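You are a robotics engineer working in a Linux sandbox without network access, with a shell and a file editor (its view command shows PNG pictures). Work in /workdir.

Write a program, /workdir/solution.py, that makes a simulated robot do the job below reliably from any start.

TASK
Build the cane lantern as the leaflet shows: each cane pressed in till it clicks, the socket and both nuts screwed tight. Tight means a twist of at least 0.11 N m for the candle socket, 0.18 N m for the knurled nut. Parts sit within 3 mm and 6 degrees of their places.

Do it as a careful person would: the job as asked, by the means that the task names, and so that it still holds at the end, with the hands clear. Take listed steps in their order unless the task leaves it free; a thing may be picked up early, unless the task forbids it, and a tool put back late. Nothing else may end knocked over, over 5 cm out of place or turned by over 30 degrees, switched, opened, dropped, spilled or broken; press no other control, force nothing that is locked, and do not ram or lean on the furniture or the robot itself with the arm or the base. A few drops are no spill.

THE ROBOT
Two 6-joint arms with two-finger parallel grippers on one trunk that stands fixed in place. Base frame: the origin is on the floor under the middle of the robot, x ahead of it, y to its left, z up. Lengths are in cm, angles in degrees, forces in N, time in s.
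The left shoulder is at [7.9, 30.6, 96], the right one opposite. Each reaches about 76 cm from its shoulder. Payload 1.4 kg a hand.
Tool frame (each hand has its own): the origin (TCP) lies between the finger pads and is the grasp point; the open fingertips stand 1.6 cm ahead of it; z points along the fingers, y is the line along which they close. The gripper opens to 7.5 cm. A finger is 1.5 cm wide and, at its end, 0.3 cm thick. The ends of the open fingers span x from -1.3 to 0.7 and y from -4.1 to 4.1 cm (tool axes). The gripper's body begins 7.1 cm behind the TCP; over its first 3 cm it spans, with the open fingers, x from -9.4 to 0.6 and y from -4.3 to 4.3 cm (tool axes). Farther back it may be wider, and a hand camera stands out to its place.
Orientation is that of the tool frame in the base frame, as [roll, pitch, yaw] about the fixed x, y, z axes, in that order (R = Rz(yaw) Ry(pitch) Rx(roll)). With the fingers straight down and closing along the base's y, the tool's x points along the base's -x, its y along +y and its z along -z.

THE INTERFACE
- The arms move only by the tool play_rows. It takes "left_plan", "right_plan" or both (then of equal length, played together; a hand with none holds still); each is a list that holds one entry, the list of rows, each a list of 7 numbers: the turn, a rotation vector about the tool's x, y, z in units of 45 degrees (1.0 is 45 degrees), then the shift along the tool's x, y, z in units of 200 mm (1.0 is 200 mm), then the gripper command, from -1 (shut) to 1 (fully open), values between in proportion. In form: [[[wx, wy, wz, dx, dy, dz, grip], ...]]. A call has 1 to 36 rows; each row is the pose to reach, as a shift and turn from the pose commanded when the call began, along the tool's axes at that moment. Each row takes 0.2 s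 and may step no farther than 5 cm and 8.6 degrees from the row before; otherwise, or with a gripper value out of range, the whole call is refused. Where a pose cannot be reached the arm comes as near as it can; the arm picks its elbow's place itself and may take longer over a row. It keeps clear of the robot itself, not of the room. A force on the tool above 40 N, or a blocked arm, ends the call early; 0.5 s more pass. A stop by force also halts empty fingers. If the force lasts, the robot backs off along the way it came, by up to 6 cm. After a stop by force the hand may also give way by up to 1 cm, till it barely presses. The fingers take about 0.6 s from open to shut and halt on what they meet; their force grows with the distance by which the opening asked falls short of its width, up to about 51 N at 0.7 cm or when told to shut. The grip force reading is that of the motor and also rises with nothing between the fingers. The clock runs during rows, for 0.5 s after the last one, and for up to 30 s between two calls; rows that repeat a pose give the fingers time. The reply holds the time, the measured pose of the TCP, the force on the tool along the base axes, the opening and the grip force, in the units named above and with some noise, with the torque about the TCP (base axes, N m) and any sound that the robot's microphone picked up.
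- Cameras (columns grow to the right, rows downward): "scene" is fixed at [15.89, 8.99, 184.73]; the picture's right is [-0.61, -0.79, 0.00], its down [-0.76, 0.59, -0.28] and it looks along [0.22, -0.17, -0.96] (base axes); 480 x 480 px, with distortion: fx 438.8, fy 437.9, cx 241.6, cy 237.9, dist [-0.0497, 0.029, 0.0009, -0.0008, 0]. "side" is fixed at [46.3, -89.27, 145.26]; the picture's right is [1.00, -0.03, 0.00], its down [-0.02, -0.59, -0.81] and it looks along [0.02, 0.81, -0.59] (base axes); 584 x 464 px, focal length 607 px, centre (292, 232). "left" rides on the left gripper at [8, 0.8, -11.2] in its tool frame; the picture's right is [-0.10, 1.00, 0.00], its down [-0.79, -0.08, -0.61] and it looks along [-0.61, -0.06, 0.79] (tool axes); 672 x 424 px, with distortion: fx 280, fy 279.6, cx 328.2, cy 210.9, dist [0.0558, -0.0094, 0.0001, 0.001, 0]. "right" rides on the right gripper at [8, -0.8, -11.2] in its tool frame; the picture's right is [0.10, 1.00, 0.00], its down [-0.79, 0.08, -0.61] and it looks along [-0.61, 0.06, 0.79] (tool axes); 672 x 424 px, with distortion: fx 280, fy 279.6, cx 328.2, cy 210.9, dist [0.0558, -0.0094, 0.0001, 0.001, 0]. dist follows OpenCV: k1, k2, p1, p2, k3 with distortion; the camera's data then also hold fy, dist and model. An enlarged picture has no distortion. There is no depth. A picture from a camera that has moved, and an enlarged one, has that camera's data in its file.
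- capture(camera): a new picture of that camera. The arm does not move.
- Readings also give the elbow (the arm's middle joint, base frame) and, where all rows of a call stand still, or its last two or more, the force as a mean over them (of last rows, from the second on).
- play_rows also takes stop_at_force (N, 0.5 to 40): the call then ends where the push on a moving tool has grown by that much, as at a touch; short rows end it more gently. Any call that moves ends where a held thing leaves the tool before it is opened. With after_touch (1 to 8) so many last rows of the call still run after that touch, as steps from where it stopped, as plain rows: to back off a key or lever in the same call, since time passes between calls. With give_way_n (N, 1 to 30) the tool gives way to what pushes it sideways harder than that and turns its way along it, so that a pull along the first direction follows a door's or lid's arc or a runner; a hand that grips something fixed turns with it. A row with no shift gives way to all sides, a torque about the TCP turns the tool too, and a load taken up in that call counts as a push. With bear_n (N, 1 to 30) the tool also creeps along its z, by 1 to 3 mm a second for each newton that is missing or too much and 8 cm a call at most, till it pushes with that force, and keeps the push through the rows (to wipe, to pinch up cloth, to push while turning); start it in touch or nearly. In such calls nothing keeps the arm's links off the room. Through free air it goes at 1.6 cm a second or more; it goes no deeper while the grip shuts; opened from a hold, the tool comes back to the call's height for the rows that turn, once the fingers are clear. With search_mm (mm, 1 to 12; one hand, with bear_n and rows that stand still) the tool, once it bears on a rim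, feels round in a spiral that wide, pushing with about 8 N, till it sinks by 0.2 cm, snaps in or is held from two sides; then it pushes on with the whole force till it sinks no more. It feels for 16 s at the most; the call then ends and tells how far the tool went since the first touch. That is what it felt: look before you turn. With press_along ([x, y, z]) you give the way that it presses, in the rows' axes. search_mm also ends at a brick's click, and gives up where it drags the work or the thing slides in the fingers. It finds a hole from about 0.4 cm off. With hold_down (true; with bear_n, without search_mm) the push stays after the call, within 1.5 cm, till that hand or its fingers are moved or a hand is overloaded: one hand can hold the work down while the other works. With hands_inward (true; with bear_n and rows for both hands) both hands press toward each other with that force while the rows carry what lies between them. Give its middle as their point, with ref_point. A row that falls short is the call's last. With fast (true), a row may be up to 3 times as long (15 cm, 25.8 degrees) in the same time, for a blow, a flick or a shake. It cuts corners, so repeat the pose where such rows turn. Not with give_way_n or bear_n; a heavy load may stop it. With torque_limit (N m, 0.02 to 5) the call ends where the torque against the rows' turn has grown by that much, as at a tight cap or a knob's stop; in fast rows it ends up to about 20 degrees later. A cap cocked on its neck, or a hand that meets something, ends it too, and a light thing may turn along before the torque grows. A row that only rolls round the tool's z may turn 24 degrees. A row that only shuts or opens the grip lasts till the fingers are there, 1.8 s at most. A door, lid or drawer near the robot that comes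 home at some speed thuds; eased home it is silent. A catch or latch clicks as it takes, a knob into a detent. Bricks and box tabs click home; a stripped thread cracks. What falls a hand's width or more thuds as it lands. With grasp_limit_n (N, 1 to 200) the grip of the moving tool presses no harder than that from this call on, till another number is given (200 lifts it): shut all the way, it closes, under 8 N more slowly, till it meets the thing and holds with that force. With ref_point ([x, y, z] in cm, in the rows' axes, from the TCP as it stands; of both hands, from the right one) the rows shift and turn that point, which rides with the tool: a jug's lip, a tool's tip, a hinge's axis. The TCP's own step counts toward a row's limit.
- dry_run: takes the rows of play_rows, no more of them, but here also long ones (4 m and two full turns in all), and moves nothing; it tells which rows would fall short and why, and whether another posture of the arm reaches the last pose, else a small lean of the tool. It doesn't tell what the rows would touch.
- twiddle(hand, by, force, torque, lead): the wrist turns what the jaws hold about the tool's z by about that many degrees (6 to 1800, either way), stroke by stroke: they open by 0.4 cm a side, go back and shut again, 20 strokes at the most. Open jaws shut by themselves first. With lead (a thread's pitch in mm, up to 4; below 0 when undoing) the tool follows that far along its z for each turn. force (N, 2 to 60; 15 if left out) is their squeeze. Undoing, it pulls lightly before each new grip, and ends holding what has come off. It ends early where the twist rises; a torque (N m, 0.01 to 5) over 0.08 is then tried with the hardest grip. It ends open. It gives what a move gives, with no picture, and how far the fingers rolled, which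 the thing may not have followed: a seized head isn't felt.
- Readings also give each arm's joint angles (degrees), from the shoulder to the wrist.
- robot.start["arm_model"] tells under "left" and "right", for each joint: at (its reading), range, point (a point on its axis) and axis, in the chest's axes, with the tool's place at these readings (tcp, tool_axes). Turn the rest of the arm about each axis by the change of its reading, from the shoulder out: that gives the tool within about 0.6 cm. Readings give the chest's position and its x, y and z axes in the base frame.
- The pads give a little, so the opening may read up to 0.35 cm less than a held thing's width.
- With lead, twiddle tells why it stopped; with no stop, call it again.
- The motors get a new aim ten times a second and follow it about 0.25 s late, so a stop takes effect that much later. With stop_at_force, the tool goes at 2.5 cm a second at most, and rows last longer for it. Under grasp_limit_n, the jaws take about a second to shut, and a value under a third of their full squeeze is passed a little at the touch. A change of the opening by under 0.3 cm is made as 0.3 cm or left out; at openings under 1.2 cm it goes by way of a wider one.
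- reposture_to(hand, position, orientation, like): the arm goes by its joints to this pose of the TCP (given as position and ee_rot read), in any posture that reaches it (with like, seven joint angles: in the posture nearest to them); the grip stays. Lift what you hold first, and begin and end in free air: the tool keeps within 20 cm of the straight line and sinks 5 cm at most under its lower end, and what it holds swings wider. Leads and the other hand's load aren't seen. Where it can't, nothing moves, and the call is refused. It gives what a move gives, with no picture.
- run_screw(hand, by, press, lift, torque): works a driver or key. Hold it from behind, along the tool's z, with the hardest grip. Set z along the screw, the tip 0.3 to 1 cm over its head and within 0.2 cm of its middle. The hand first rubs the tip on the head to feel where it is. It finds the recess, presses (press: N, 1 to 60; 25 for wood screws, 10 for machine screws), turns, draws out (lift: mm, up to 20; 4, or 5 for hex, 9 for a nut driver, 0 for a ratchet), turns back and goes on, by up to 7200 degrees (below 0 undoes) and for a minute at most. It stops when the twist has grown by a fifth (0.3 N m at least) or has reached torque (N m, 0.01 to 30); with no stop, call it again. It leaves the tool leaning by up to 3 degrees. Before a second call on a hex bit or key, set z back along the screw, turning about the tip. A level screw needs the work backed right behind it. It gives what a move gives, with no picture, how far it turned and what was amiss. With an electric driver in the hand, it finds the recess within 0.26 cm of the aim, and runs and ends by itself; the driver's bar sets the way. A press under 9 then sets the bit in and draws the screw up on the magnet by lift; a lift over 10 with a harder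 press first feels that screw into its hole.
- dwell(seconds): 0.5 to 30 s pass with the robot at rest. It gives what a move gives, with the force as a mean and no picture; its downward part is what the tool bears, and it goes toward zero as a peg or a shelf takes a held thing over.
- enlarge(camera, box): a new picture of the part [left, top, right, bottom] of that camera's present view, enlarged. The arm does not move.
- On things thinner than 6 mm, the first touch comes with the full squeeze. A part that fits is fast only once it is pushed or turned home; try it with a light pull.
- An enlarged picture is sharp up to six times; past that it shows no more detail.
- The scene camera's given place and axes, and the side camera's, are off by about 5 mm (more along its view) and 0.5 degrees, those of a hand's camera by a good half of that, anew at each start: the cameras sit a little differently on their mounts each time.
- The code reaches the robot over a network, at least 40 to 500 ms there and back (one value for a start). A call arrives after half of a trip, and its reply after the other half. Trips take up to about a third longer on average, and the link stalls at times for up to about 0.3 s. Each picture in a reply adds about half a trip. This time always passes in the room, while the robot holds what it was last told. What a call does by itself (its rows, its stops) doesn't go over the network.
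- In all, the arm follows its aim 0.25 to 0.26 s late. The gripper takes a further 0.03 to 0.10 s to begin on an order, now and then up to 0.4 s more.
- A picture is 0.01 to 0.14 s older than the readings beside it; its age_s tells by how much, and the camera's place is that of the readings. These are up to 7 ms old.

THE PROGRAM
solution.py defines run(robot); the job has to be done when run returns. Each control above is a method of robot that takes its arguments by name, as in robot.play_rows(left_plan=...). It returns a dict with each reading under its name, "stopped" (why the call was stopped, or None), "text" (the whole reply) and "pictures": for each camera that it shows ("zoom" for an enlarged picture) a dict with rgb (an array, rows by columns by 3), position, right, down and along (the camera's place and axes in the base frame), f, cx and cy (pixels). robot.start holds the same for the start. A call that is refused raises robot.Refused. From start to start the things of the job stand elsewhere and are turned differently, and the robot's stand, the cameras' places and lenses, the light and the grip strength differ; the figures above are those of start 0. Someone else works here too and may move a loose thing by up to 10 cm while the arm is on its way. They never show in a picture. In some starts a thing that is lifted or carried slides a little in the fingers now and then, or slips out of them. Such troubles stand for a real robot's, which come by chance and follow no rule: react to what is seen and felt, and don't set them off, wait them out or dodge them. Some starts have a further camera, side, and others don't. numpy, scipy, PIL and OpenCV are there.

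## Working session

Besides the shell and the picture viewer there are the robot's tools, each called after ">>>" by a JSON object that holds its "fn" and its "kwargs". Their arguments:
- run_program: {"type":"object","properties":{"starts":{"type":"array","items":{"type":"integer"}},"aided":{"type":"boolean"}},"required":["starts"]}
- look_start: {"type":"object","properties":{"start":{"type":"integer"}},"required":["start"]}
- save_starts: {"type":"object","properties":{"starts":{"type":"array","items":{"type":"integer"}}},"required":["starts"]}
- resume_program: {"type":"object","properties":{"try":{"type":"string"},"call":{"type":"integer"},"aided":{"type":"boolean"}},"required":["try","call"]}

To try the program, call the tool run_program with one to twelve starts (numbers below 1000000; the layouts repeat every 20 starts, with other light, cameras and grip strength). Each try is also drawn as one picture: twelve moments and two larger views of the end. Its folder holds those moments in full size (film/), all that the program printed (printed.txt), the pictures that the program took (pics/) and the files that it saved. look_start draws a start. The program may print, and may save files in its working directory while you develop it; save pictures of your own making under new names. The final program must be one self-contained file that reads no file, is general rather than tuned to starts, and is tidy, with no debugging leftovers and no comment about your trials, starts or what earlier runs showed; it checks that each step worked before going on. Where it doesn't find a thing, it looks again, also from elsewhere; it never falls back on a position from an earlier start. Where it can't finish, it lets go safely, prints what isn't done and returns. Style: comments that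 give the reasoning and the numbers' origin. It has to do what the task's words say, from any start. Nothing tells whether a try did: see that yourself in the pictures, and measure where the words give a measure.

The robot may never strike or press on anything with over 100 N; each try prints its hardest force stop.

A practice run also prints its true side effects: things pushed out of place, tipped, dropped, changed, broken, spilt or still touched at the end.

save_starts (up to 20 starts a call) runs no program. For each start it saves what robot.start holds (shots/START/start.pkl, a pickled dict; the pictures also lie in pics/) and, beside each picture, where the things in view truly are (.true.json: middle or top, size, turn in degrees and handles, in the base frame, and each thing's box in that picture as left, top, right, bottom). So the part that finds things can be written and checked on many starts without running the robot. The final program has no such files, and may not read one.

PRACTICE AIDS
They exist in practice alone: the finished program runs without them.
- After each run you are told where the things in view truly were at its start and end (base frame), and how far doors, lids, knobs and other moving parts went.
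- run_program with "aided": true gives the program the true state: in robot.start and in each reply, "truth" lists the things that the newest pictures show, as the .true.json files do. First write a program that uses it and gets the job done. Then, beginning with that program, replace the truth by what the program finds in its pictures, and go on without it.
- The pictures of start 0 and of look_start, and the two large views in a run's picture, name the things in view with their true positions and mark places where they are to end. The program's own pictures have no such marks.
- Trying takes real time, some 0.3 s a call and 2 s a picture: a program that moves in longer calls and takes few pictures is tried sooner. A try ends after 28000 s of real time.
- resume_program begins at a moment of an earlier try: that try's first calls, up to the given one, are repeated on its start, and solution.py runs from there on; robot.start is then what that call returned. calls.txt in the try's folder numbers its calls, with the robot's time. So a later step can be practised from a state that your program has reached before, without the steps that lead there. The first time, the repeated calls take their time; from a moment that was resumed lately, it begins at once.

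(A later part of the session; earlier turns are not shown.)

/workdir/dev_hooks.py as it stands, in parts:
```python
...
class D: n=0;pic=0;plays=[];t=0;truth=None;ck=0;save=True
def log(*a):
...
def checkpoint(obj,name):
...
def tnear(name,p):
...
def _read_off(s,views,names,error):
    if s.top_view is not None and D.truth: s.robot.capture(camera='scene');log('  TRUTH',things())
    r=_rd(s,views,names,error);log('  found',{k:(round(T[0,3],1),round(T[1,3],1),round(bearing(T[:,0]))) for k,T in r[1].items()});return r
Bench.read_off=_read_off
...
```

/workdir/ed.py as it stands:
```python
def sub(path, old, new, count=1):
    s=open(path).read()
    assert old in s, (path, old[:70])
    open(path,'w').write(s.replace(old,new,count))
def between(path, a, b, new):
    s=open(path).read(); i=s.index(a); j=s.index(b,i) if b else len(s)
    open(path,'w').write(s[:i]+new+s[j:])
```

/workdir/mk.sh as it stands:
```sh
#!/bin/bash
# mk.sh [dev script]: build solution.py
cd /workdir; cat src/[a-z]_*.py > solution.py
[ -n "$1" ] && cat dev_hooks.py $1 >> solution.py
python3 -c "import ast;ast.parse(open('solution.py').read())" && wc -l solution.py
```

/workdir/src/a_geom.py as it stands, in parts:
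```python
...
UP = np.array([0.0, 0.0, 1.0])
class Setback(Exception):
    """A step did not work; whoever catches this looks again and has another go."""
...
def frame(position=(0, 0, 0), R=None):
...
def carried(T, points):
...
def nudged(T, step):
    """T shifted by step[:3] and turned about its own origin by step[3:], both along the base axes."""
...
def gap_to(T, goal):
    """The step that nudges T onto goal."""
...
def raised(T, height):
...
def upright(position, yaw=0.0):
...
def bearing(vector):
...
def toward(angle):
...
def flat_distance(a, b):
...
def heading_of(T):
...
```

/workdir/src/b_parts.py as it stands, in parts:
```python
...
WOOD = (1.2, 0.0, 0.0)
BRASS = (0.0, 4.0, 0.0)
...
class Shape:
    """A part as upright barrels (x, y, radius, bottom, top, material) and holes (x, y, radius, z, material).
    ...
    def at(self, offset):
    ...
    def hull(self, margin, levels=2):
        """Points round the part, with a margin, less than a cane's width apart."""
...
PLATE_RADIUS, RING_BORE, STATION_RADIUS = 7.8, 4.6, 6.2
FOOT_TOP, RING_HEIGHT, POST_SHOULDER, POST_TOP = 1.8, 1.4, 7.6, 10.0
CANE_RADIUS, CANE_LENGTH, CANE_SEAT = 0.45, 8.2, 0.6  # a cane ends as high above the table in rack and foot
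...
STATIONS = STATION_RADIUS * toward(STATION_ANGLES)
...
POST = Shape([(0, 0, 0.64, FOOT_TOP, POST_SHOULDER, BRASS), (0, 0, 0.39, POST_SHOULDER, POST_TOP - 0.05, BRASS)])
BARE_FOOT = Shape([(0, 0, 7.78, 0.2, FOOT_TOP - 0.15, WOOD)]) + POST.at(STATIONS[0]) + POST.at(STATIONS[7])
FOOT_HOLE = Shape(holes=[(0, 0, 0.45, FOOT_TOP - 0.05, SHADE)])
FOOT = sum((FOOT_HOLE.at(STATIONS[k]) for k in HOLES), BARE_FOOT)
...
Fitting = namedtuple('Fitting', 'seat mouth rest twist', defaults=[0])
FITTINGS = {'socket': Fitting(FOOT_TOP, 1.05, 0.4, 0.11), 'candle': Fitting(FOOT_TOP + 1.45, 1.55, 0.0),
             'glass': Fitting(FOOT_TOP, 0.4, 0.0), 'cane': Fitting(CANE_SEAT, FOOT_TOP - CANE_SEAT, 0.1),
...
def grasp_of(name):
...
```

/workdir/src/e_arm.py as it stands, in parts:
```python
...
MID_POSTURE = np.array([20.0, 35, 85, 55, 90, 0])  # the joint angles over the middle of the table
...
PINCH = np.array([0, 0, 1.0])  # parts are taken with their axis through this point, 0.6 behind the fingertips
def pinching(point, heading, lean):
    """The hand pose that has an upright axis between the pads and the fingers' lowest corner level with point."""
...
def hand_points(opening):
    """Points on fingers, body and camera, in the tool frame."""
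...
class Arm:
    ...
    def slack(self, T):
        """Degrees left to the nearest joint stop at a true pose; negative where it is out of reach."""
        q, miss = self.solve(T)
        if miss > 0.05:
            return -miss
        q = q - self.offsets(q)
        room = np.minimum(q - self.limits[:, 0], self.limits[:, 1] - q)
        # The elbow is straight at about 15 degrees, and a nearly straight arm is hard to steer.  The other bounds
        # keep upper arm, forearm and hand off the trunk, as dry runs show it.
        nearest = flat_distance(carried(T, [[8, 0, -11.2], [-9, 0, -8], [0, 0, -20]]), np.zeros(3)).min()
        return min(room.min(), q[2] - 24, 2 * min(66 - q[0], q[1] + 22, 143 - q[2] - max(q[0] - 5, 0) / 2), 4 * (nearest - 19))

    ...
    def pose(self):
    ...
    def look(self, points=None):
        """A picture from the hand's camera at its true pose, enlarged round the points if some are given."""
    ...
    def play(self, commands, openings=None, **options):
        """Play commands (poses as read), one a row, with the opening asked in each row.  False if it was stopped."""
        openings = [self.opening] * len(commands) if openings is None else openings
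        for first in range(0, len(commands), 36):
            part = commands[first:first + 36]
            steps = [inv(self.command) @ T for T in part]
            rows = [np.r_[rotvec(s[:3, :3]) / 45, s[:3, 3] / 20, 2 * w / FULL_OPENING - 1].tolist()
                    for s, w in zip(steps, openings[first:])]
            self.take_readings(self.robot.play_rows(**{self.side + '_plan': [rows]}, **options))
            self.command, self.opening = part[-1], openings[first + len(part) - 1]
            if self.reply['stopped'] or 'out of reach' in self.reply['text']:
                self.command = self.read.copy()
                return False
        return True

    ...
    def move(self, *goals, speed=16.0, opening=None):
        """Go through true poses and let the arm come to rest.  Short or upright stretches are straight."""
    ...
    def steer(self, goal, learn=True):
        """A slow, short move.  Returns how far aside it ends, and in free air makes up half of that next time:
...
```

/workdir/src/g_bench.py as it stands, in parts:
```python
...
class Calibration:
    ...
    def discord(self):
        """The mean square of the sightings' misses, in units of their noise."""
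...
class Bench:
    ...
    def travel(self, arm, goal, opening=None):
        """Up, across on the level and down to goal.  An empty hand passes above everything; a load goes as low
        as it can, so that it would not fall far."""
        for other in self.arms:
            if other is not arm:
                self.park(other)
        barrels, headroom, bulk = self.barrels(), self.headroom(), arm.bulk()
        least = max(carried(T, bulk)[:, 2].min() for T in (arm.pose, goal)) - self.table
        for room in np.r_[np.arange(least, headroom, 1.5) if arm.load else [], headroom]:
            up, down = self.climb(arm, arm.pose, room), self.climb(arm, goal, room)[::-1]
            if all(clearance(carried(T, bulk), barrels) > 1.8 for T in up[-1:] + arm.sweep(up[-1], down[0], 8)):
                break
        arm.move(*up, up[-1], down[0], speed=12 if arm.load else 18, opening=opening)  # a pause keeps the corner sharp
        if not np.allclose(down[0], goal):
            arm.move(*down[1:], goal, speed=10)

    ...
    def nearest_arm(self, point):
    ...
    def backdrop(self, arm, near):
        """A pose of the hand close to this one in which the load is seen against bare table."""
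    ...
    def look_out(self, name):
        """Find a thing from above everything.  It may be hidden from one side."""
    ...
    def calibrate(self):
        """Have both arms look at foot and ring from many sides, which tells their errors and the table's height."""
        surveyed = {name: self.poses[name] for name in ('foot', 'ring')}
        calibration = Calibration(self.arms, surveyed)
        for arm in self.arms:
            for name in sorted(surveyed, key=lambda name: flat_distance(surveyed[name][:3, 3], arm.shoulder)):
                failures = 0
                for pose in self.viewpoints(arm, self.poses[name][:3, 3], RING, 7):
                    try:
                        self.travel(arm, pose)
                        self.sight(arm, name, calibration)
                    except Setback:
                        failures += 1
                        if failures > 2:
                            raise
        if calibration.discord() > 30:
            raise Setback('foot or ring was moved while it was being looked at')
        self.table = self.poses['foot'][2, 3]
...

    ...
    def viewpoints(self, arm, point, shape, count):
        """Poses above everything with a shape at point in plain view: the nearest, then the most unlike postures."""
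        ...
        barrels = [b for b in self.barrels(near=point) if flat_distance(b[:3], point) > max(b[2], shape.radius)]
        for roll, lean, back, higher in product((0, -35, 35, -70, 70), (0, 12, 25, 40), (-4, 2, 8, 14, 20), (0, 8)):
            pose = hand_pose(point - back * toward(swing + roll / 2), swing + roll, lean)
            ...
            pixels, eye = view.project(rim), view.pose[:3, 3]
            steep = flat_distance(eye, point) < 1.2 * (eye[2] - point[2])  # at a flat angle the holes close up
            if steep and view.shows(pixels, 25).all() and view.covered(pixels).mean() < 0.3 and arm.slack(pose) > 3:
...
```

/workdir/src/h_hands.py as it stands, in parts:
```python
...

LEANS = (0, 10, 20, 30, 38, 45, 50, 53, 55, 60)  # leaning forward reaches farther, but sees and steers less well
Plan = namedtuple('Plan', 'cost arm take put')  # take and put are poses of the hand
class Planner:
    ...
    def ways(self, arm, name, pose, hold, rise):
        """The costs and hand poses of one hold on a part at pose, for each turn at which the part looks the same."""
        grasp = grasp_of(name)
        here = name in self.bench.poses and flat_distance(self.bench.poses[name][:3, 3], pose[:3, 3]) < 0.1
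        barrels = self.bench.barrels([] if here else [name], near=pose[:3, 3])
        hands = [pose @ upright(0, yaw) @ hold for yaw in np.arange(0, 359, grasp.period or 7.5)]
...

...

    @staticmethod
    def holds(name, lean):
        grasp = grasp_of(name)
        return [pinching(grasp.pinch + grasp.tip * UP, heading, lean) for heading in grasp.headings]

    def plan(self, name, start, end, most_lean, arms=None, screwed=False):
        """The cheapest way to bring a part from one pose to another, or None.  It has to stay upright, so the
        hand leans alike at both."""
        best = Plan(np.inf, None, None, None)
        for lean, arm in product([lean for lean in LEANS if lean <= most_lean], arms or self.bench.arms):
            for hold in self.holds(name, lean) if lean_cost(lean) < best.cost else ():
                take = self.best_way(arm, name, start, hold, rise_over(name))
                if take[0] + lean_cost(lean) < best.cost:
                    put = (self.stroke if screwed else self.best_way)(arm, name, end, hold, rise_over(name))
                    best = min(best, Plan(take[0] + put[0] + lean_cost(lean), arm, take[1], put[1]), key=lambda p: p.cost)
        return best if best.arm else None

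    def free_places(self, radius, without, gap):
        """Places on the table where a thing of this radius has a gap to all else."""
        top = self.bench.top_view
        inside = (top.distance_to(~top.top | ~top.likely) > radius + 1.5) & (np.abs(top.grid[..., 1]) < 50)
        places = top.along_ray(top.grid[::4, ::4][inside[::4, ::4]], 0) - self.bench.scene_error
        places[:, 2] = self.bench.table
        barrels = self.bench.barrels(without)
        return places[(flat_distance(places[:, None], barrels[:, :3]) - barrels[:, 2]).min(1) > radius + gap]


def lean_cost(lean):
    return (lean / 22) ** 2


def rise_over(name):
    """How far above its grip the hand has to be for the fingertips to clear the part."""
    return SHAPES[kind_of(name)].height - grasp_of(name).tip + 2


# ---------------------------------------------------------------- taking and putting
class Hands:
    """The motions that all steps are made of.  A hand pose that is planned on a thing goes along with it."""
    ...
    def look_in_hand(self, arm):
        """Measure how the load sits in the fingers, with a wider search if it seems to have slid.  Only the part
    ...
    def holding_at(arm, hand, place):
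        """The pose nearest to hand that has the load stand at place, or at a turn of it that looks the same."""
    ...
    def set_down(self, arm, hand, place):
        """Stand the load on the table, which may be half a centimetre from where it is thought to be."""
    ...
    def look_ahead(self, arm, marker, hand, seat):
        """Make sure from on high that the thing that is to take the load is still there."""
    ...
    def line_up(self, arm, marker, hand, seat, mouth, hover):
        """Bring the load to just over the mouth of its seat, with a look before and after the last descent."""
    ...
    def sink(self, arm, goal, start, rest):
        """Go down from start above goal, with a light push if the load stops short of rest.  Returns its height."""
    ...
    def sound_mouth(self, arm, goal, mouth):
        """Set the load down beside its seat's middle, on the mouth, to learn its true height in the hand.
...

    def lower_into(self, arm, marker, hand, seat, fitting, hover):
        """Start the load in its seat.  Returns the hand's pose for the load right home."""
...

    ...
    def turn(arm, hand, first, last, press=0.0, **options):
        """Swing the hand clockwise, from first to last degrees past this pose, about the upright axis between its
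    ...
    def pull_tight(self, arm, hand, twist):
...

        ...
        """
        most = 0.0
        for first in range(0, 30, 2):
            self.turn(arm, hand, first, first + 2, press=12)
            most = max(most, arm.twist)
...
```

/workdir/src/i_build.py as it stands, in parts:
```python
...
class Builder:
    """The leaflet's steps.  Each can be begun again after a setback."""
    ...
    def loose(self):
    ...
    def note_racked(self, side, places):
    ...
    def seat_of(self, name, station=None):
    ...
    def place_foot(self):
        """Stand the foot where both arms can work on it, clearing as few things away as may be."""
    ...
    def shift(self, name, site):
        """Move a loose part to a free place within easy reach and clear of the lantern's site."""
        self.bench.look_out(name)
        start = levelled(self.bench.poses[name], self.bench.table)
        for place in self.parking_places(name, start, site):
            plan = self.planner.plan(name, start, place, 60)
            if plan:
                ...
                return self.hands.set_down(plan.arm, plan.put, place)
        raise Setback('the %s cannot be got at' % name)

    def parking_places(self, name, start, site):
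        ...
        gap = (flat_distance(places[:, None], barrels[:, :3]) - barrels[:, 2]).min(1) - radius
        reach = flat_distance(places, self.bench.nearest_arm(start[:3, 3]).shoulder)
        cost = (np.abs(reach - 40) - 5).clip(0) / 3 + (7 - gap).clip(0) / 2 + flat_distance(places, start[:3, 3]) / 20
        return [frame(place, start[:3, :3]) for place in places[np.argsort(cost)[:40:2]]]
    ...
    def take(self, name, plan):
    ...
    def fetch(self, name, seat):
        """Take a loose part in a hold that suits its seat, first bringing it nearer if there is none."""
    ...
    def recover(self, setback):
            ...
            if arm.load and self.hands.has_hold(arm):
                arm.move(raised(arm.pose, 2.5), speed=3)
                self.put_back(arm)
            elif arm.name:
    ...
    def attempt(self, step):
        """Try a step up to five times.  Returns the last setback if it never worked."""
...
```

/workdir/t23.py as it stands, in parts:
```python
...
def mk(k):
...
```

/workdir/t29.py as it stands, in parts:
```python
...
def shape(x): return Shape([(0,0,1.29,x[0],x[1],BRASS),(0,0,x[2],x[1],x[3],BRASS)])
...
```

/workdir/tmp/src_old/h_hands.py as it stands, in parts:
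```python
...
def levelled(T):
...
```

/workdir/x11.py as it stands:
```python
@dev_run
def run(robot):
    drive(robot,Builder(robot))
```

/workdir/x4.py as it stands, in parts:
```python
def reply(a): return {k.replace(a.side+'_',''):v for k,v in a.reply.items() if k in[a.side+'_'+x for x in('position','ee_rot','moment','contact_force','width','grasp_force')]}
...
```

```bash
cd /workdir
python3 - <<'E'
from ed import *
B='src/b_parts.py';A='src/e_arm.py';G='src/g_bench.py';H='src/h_hands.py';I='src/i_build.py'
sub(B,"BARE_FOOT = Shape([(0, 0, 7.78, 0.2, FOOT_TOP - 0.15, WOOD)]) + POST.at(STATIONS[0]) + POST.at(STATIONS[7])",
"""PLATE = Shape([(0, 0, 7.78, 0.2, FOOT_TOP - 0.15, WOOD)], screens=[(0, 0, 0.4, FOOT_TOP, STUD_TOP, BRASS)])
BARE_FOOT = PLATE + POST.at(STATIONS[0]) + POST.at(STATIONS[7])""")
sub(B,"FOOT_TOP, RING_HEIGHT, POST_SHOULDER, POST_TOP = 1.8, 1.4, 7.6, 10.0","FOOT_TOP, STUD_TOP, RING_HEIGHT, POST_SHOULDER, POST_TOP = 1.8, 2.62, 1.4, 7.6, 10.0")
sub(B,"Fitting(FOOT_TOP, 1.05, 0.4, 0.11)","Fitting(FOOT_TOP, STUD_TOP - FOOT_TOP, 0.37, 0.11)")
sub(A,"""            if self.reply['stopped'] or 'out of reach' in self.reply['text']:
""","""            fell_short = 'out of reach' in self.reply['text'] and np.linalg.norm((self.read - self.command)[:3, 3]) > 1.5
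            if self.reply['stopped'] or fell_short:
""")
sub(A,"return min(room.min(), q[2] - 24,","return min(room.min() - 2, q[2] - 24,")
sub(A,"""Degrees left to the nearest joint stop at a true pose; negative where it is out of reach.""","""Degrees left to the nearest joint stop, less 2 for the model's error; negative out of reach.""")
sub(G,"barrels) > 1.8 for T in up","barrels) > 2.3 for T in up")
sub(G,"as it can, so that it would not fall far.","as it can, so that it would not fall far; on the way the soft arm may dip by 1.5 cm.")
sub(G,"(0, 12, 25, 40), (-4, 2, 8, 14, 20), (0, 8)):","(0, 12, 25, 40), (-4, 2, 8, 14, 20, 26), (0, 8)):")
sub(G,"steep = flat_distance(eye, point) < 1.2 * (eye[2] - point[2])  # at a flat angle the holes close up",
      "steep = flat_distance(eye, point) < (1.2 if shape.holes else 2) * (eye[2] - point[2])  # or holes close up")
sub(G,"calibration.discord() > 30","calibration.discord() > 12")
sub(H,"LEANS = (0, 10, 20, 30, 38, 45, 50, 53, 55, 60)","LEANS = (0, 10, 20, 30, 38, 45, 50, 53, 55, 60, 66, 72)")
sub(H,"""        for first in range(0, 30, 2):
            self.turn(arm, hand, first, first + 2, press=12)""","""        for first in np.arange(0, 40, 1.25):
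            self.turn(arm, hand, first, first + 1.25, press=12)""")
between(H,"    def lower_into(","    @staticmethod\n    def snap_in",'''    @staticmethod
    def likeliest(misses):
        """Where a seat is most likely to lie (ahead, aside) from where the pictures put it, given the landings
        that missed it.  Pictures err most along the line of sight, and a thread takes only within a millimetre."""
        offsets = np.array(list(product(np.arange(-0.5, 0.7, 0.03), np.arange(-0.3, 0.31, 0.03))))
        odds = np.exp(-0.5 * np.sum(((offsets - [0.1, 0]) / [0.14, 0.07]) ** 2, 1))
        for miss in misses:
            odds *= 1 - 0.85 * np.exp(-(flat_distance(offsets, miss) / 0.11) ** 2)
        return offsets[np.argmax(odds)]

    def lower_into(self, arm, marker, hand, seat, fitting, hover):
        """Start the load in its seat, feeling about for it in small hops.  Returns the hand's pose for the load
        right home."""
        bench, depth, arm.heard = self.bench, fitting.mouth - fitting.rest, ''
        self.look_ahead(arm, marker, hand, seat)
        for _ in range(3):
            bench.travel(arm, bench.backdrop(arm, raised(self.holding_at(arm, hand, bench.poses[marker] @ frame(seat)), hover)))
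            self.look_in_hand(arm)
            aim = self.line_up(arm, marker, hand, seat, fitting.mouth, hover)
            if depth < 0.5:  # too shallow to tell in from out by the pictures' heights
                self.sound_mouth(arm, aim, fitting.mouth)
                aim = self.holding_at(arm, hand, bench.poses[marker] @ frame(seat))
            axes, misses = toward(heading_of(aim) + np.array([0, 90])), []
            for _ in range(8):
                goal = nudged(aim, np.r_[self.likeliest(misses) @ axes, 0, 0, 0])
                if misses or depth < 0.5:
                    arm.steer(raised(goal, fitting.mouth + 0.7), learn=False)
                height = self.sink(arm, goal, fitting.mouth + 0.35, fitting.rest)
                if height < fitting.rest + min(0.5, depth / 2):
                    return goal
                misses.append(axes @ gap_to(aim @ arm.tip, arm.pose @ arm.tip)[:3])
                arm.steer(raised(goal, fitting.mouth + 1.2), learn=False)
            arm.move(raised(goal, hover), speed=3)
        raise Setback('the %s would not go in' % arm.name)

''')
sub(I,"plan = self.planner.plan(name, start, place, 60)","plan = self.planner.plan(name, start, place, LEANS[-1])")
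sub(I,"""        reach = flat_distance(places, self.bench.nearest_arm(start[:3, 3]).shoulder)
        cost = (np.abs(reach - 40) - 5).clip(0) / 3""","""        shoulder = self.bench.nearest_arm(start[:3, 3]).shoulder
        handy = max(40, flat_distance(start[:3, 3], shoulder) - 24)  # a hand that leans far forward cannot come close
        cost = (np.abs(flat_distance(places, shoulder) - handy) - 5).clip(0) / 3""")
sub(I,"                arm.move(raised(arm.pose, 2.5), speed=3)\n","")
E
cat >> dev_hooks.py <<'E'
_lg=Hands.let_go
def _let_go(s,arm):
    name=arm.name;_lg(s,arm);b=s.bench
    if 'foot' in b.poses and flat_distance(arm.pose[:3,3],b.poses['foot'][:3,3])<9 and name!='foot':
        v=arm.look(carried(b.poses['foot'],FOOT.hull(1)));t=[x for x in D.truth or [] if flat_distance(x['centre'],arm.pose[:3,3])<12]
        pickle.dump((name,cv2.imencode('.jpg',v.rgb,[1,95])[1],v.pose,v.f,v.centre,v.fingers,b.poses['foot'],t),open('after_%04d.pkl'%D.n,'wb'));log('  after',name,tnear(name,carried(arm.pose,PINCH)),tnear('foot',arm.pose[:3,3]))
Hands.let_go=_let_go
E
sed -i 's/round(T\[0,3\],1),round(T\[1,3\],1),round(bearing(T\[:,0\]))/round(float(T[0,3]),1),round(float(T[1,3]),1)/' dev_hooks.py
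cat > t32.py <<'E'
import sys
K=sys.argv[1:];sys.argv=sys.argv[:1]
exec(open('t23.py').read())
for k,name,p in ((2,'glass',(79.0,-23.4)),(14,'glass',(74.1,-3.8)),(16,'nut 2',(77.2,22)),(18,'nut 1',(77.5,34)),(17,'candle',(73.5,7))):
    B,out=mk(k);b=B.bench;B.place_foot();b.poses[name]=upright([*p,74])
    if 'nut' in name:
        for s in B.racked: B.note_racked(s,[])
    arm=b.nearest_arm(b.poses[name][:3,3]);n=len(b.viewpoints(arm,b.poses[name][:3,3],b.shapes[name],2))
    try: B.fetch(name,B.seat_of(name,0 if 'nut' in name else None))
    except Setback as e: out.append(str(e))
    print(k,n,*out,flush=True)
E
python3 t32.py
```

```text
2 2 ft:l20/1.8 ->(39,-7,60) gs:r66/9.2 ->(58,-42,0) gs:r20/0.9
14 2 ft:r20/1.6 ->(45,-9,45) gs:r66/9.6 ->(59,-23,0) gs:r20/0.9
16 2 ft:r10/0.9 ->(44,-9,45) the nut 2 cannot be got at
18 2 ft:l10/0.4 ->(44,-3,90) the nut 1 cannot be got at
17 2 ft:r10/0.5 ->(42,3,105) ce:l55/8.4 ->(55,12,0) ce:l20/0.9
```

```bash
cd /workdir && python3 - <<'E'
from ed import *
H='src/h_hands.py';I='src/i_build.py'
sub(H,"53, 55, 60, 66, 72)","53, 55, 57, 60, 66, 72)")
sub(H,"""        grasp = grasp_of(name)
        return [pinching(grasp.pinch + grasp.tip * UP, heading, lean) for heading in grasp.headings]
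""","""        \"\"\"Hand poses in the part's frame, a little higher if the camera would otherwise come down on the table.\"\"\"
        grasp = grasp_of(name)
        holds = [pinching(grasp.pinch + grasp.tip * UP, heading, lean) for heading in grasp.headings]
        return [raised(T, np.clip(0.3 - carried(T, hand_points(grasp.opening))[:, 2].min(), 0, 0.45)) for T in holds]
""")
between(I,"        start = levelled(self.bench.poses[name], self.bench.table)\n        for place in self.parking_places","        raise Setback('the %s cannot be got at'",'''        seen = levelled(self.bench.poses[name], self.bench.table)
        inward = toward(bearing(self.bench.nearest_arm(seen[:3, 3]).shoulder - seen[:3, 3]))
        for nearer in (0, 0.6, 1.2):  # at full stretch, a thing may prove that much nearer than it looks from afar
            start = self.bench.poses[name] = frame(seen[:3, 3] + nearer * inward, seen[:3, :3])
            for place in self.parking_places(name, start, site):
                plan = self.planner.plan(name, start, place, LEANS[-1])
                if plan:
                    self.take(name, plan)
                    return self.hands.set_down(plan.arm, plan.put, place)
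''')
E
time python3 t32.py
cat > x13.py <<'E'
@dev_run
def run(robot):
    B=Builder(robot);b=B.bench;D.save=False
    log('PREP',B.attempt(B.prepare));D.save=True
    for a in B.arms: log('offs',a.side,a.offsets(MID_POSTURE),a.offsets(np.array([5,80,35,5,90,0.])))
    far=sorted(B.loose(),key=lambda n:-flat_distance(b.poses[n][:3,3],b.nearest_arm(b.poses[n][:3,3]).shoulder))[0]
    if 'nut' in far:
        pass
    checkpoint(B,'00')
    log('SHIFT',far,B.attempt(lambda:B.shift(far,b.poses['foot'])))
    b.look_out(far)
E
```

```text
2 2 ft:l20/1.8 ->(39,-7,60) gs:r66/9.2 ->(58,-42,0) gs:r20/0.9
14 2 ft:r20/1.6 ->(45,-9,45) gs:r66/9.6 ->(59,-23,0) gs:r20/0.9
16 2 ft:r10/0.9 ->(44,-9,45) n2:l57/12.3 ->(51,33,0) n2:l30/4.1
18 2 ft:l10/0.4 ->(44,-3,90) n1:l57/11.9 ->(51,48,0) n1:l10/2.6
17 2 ft:r10/0.5 ->(42,3,105) ce:l57/7.9 ->(55,12,0) ce:l20/0.9
real	1m43.543s
user	1m43.499s
sys	0m0.188s
```

```bash
cd /workdir && rm x13.py && ./mk.sh x11.py
```

```text
1928 solution.py
```

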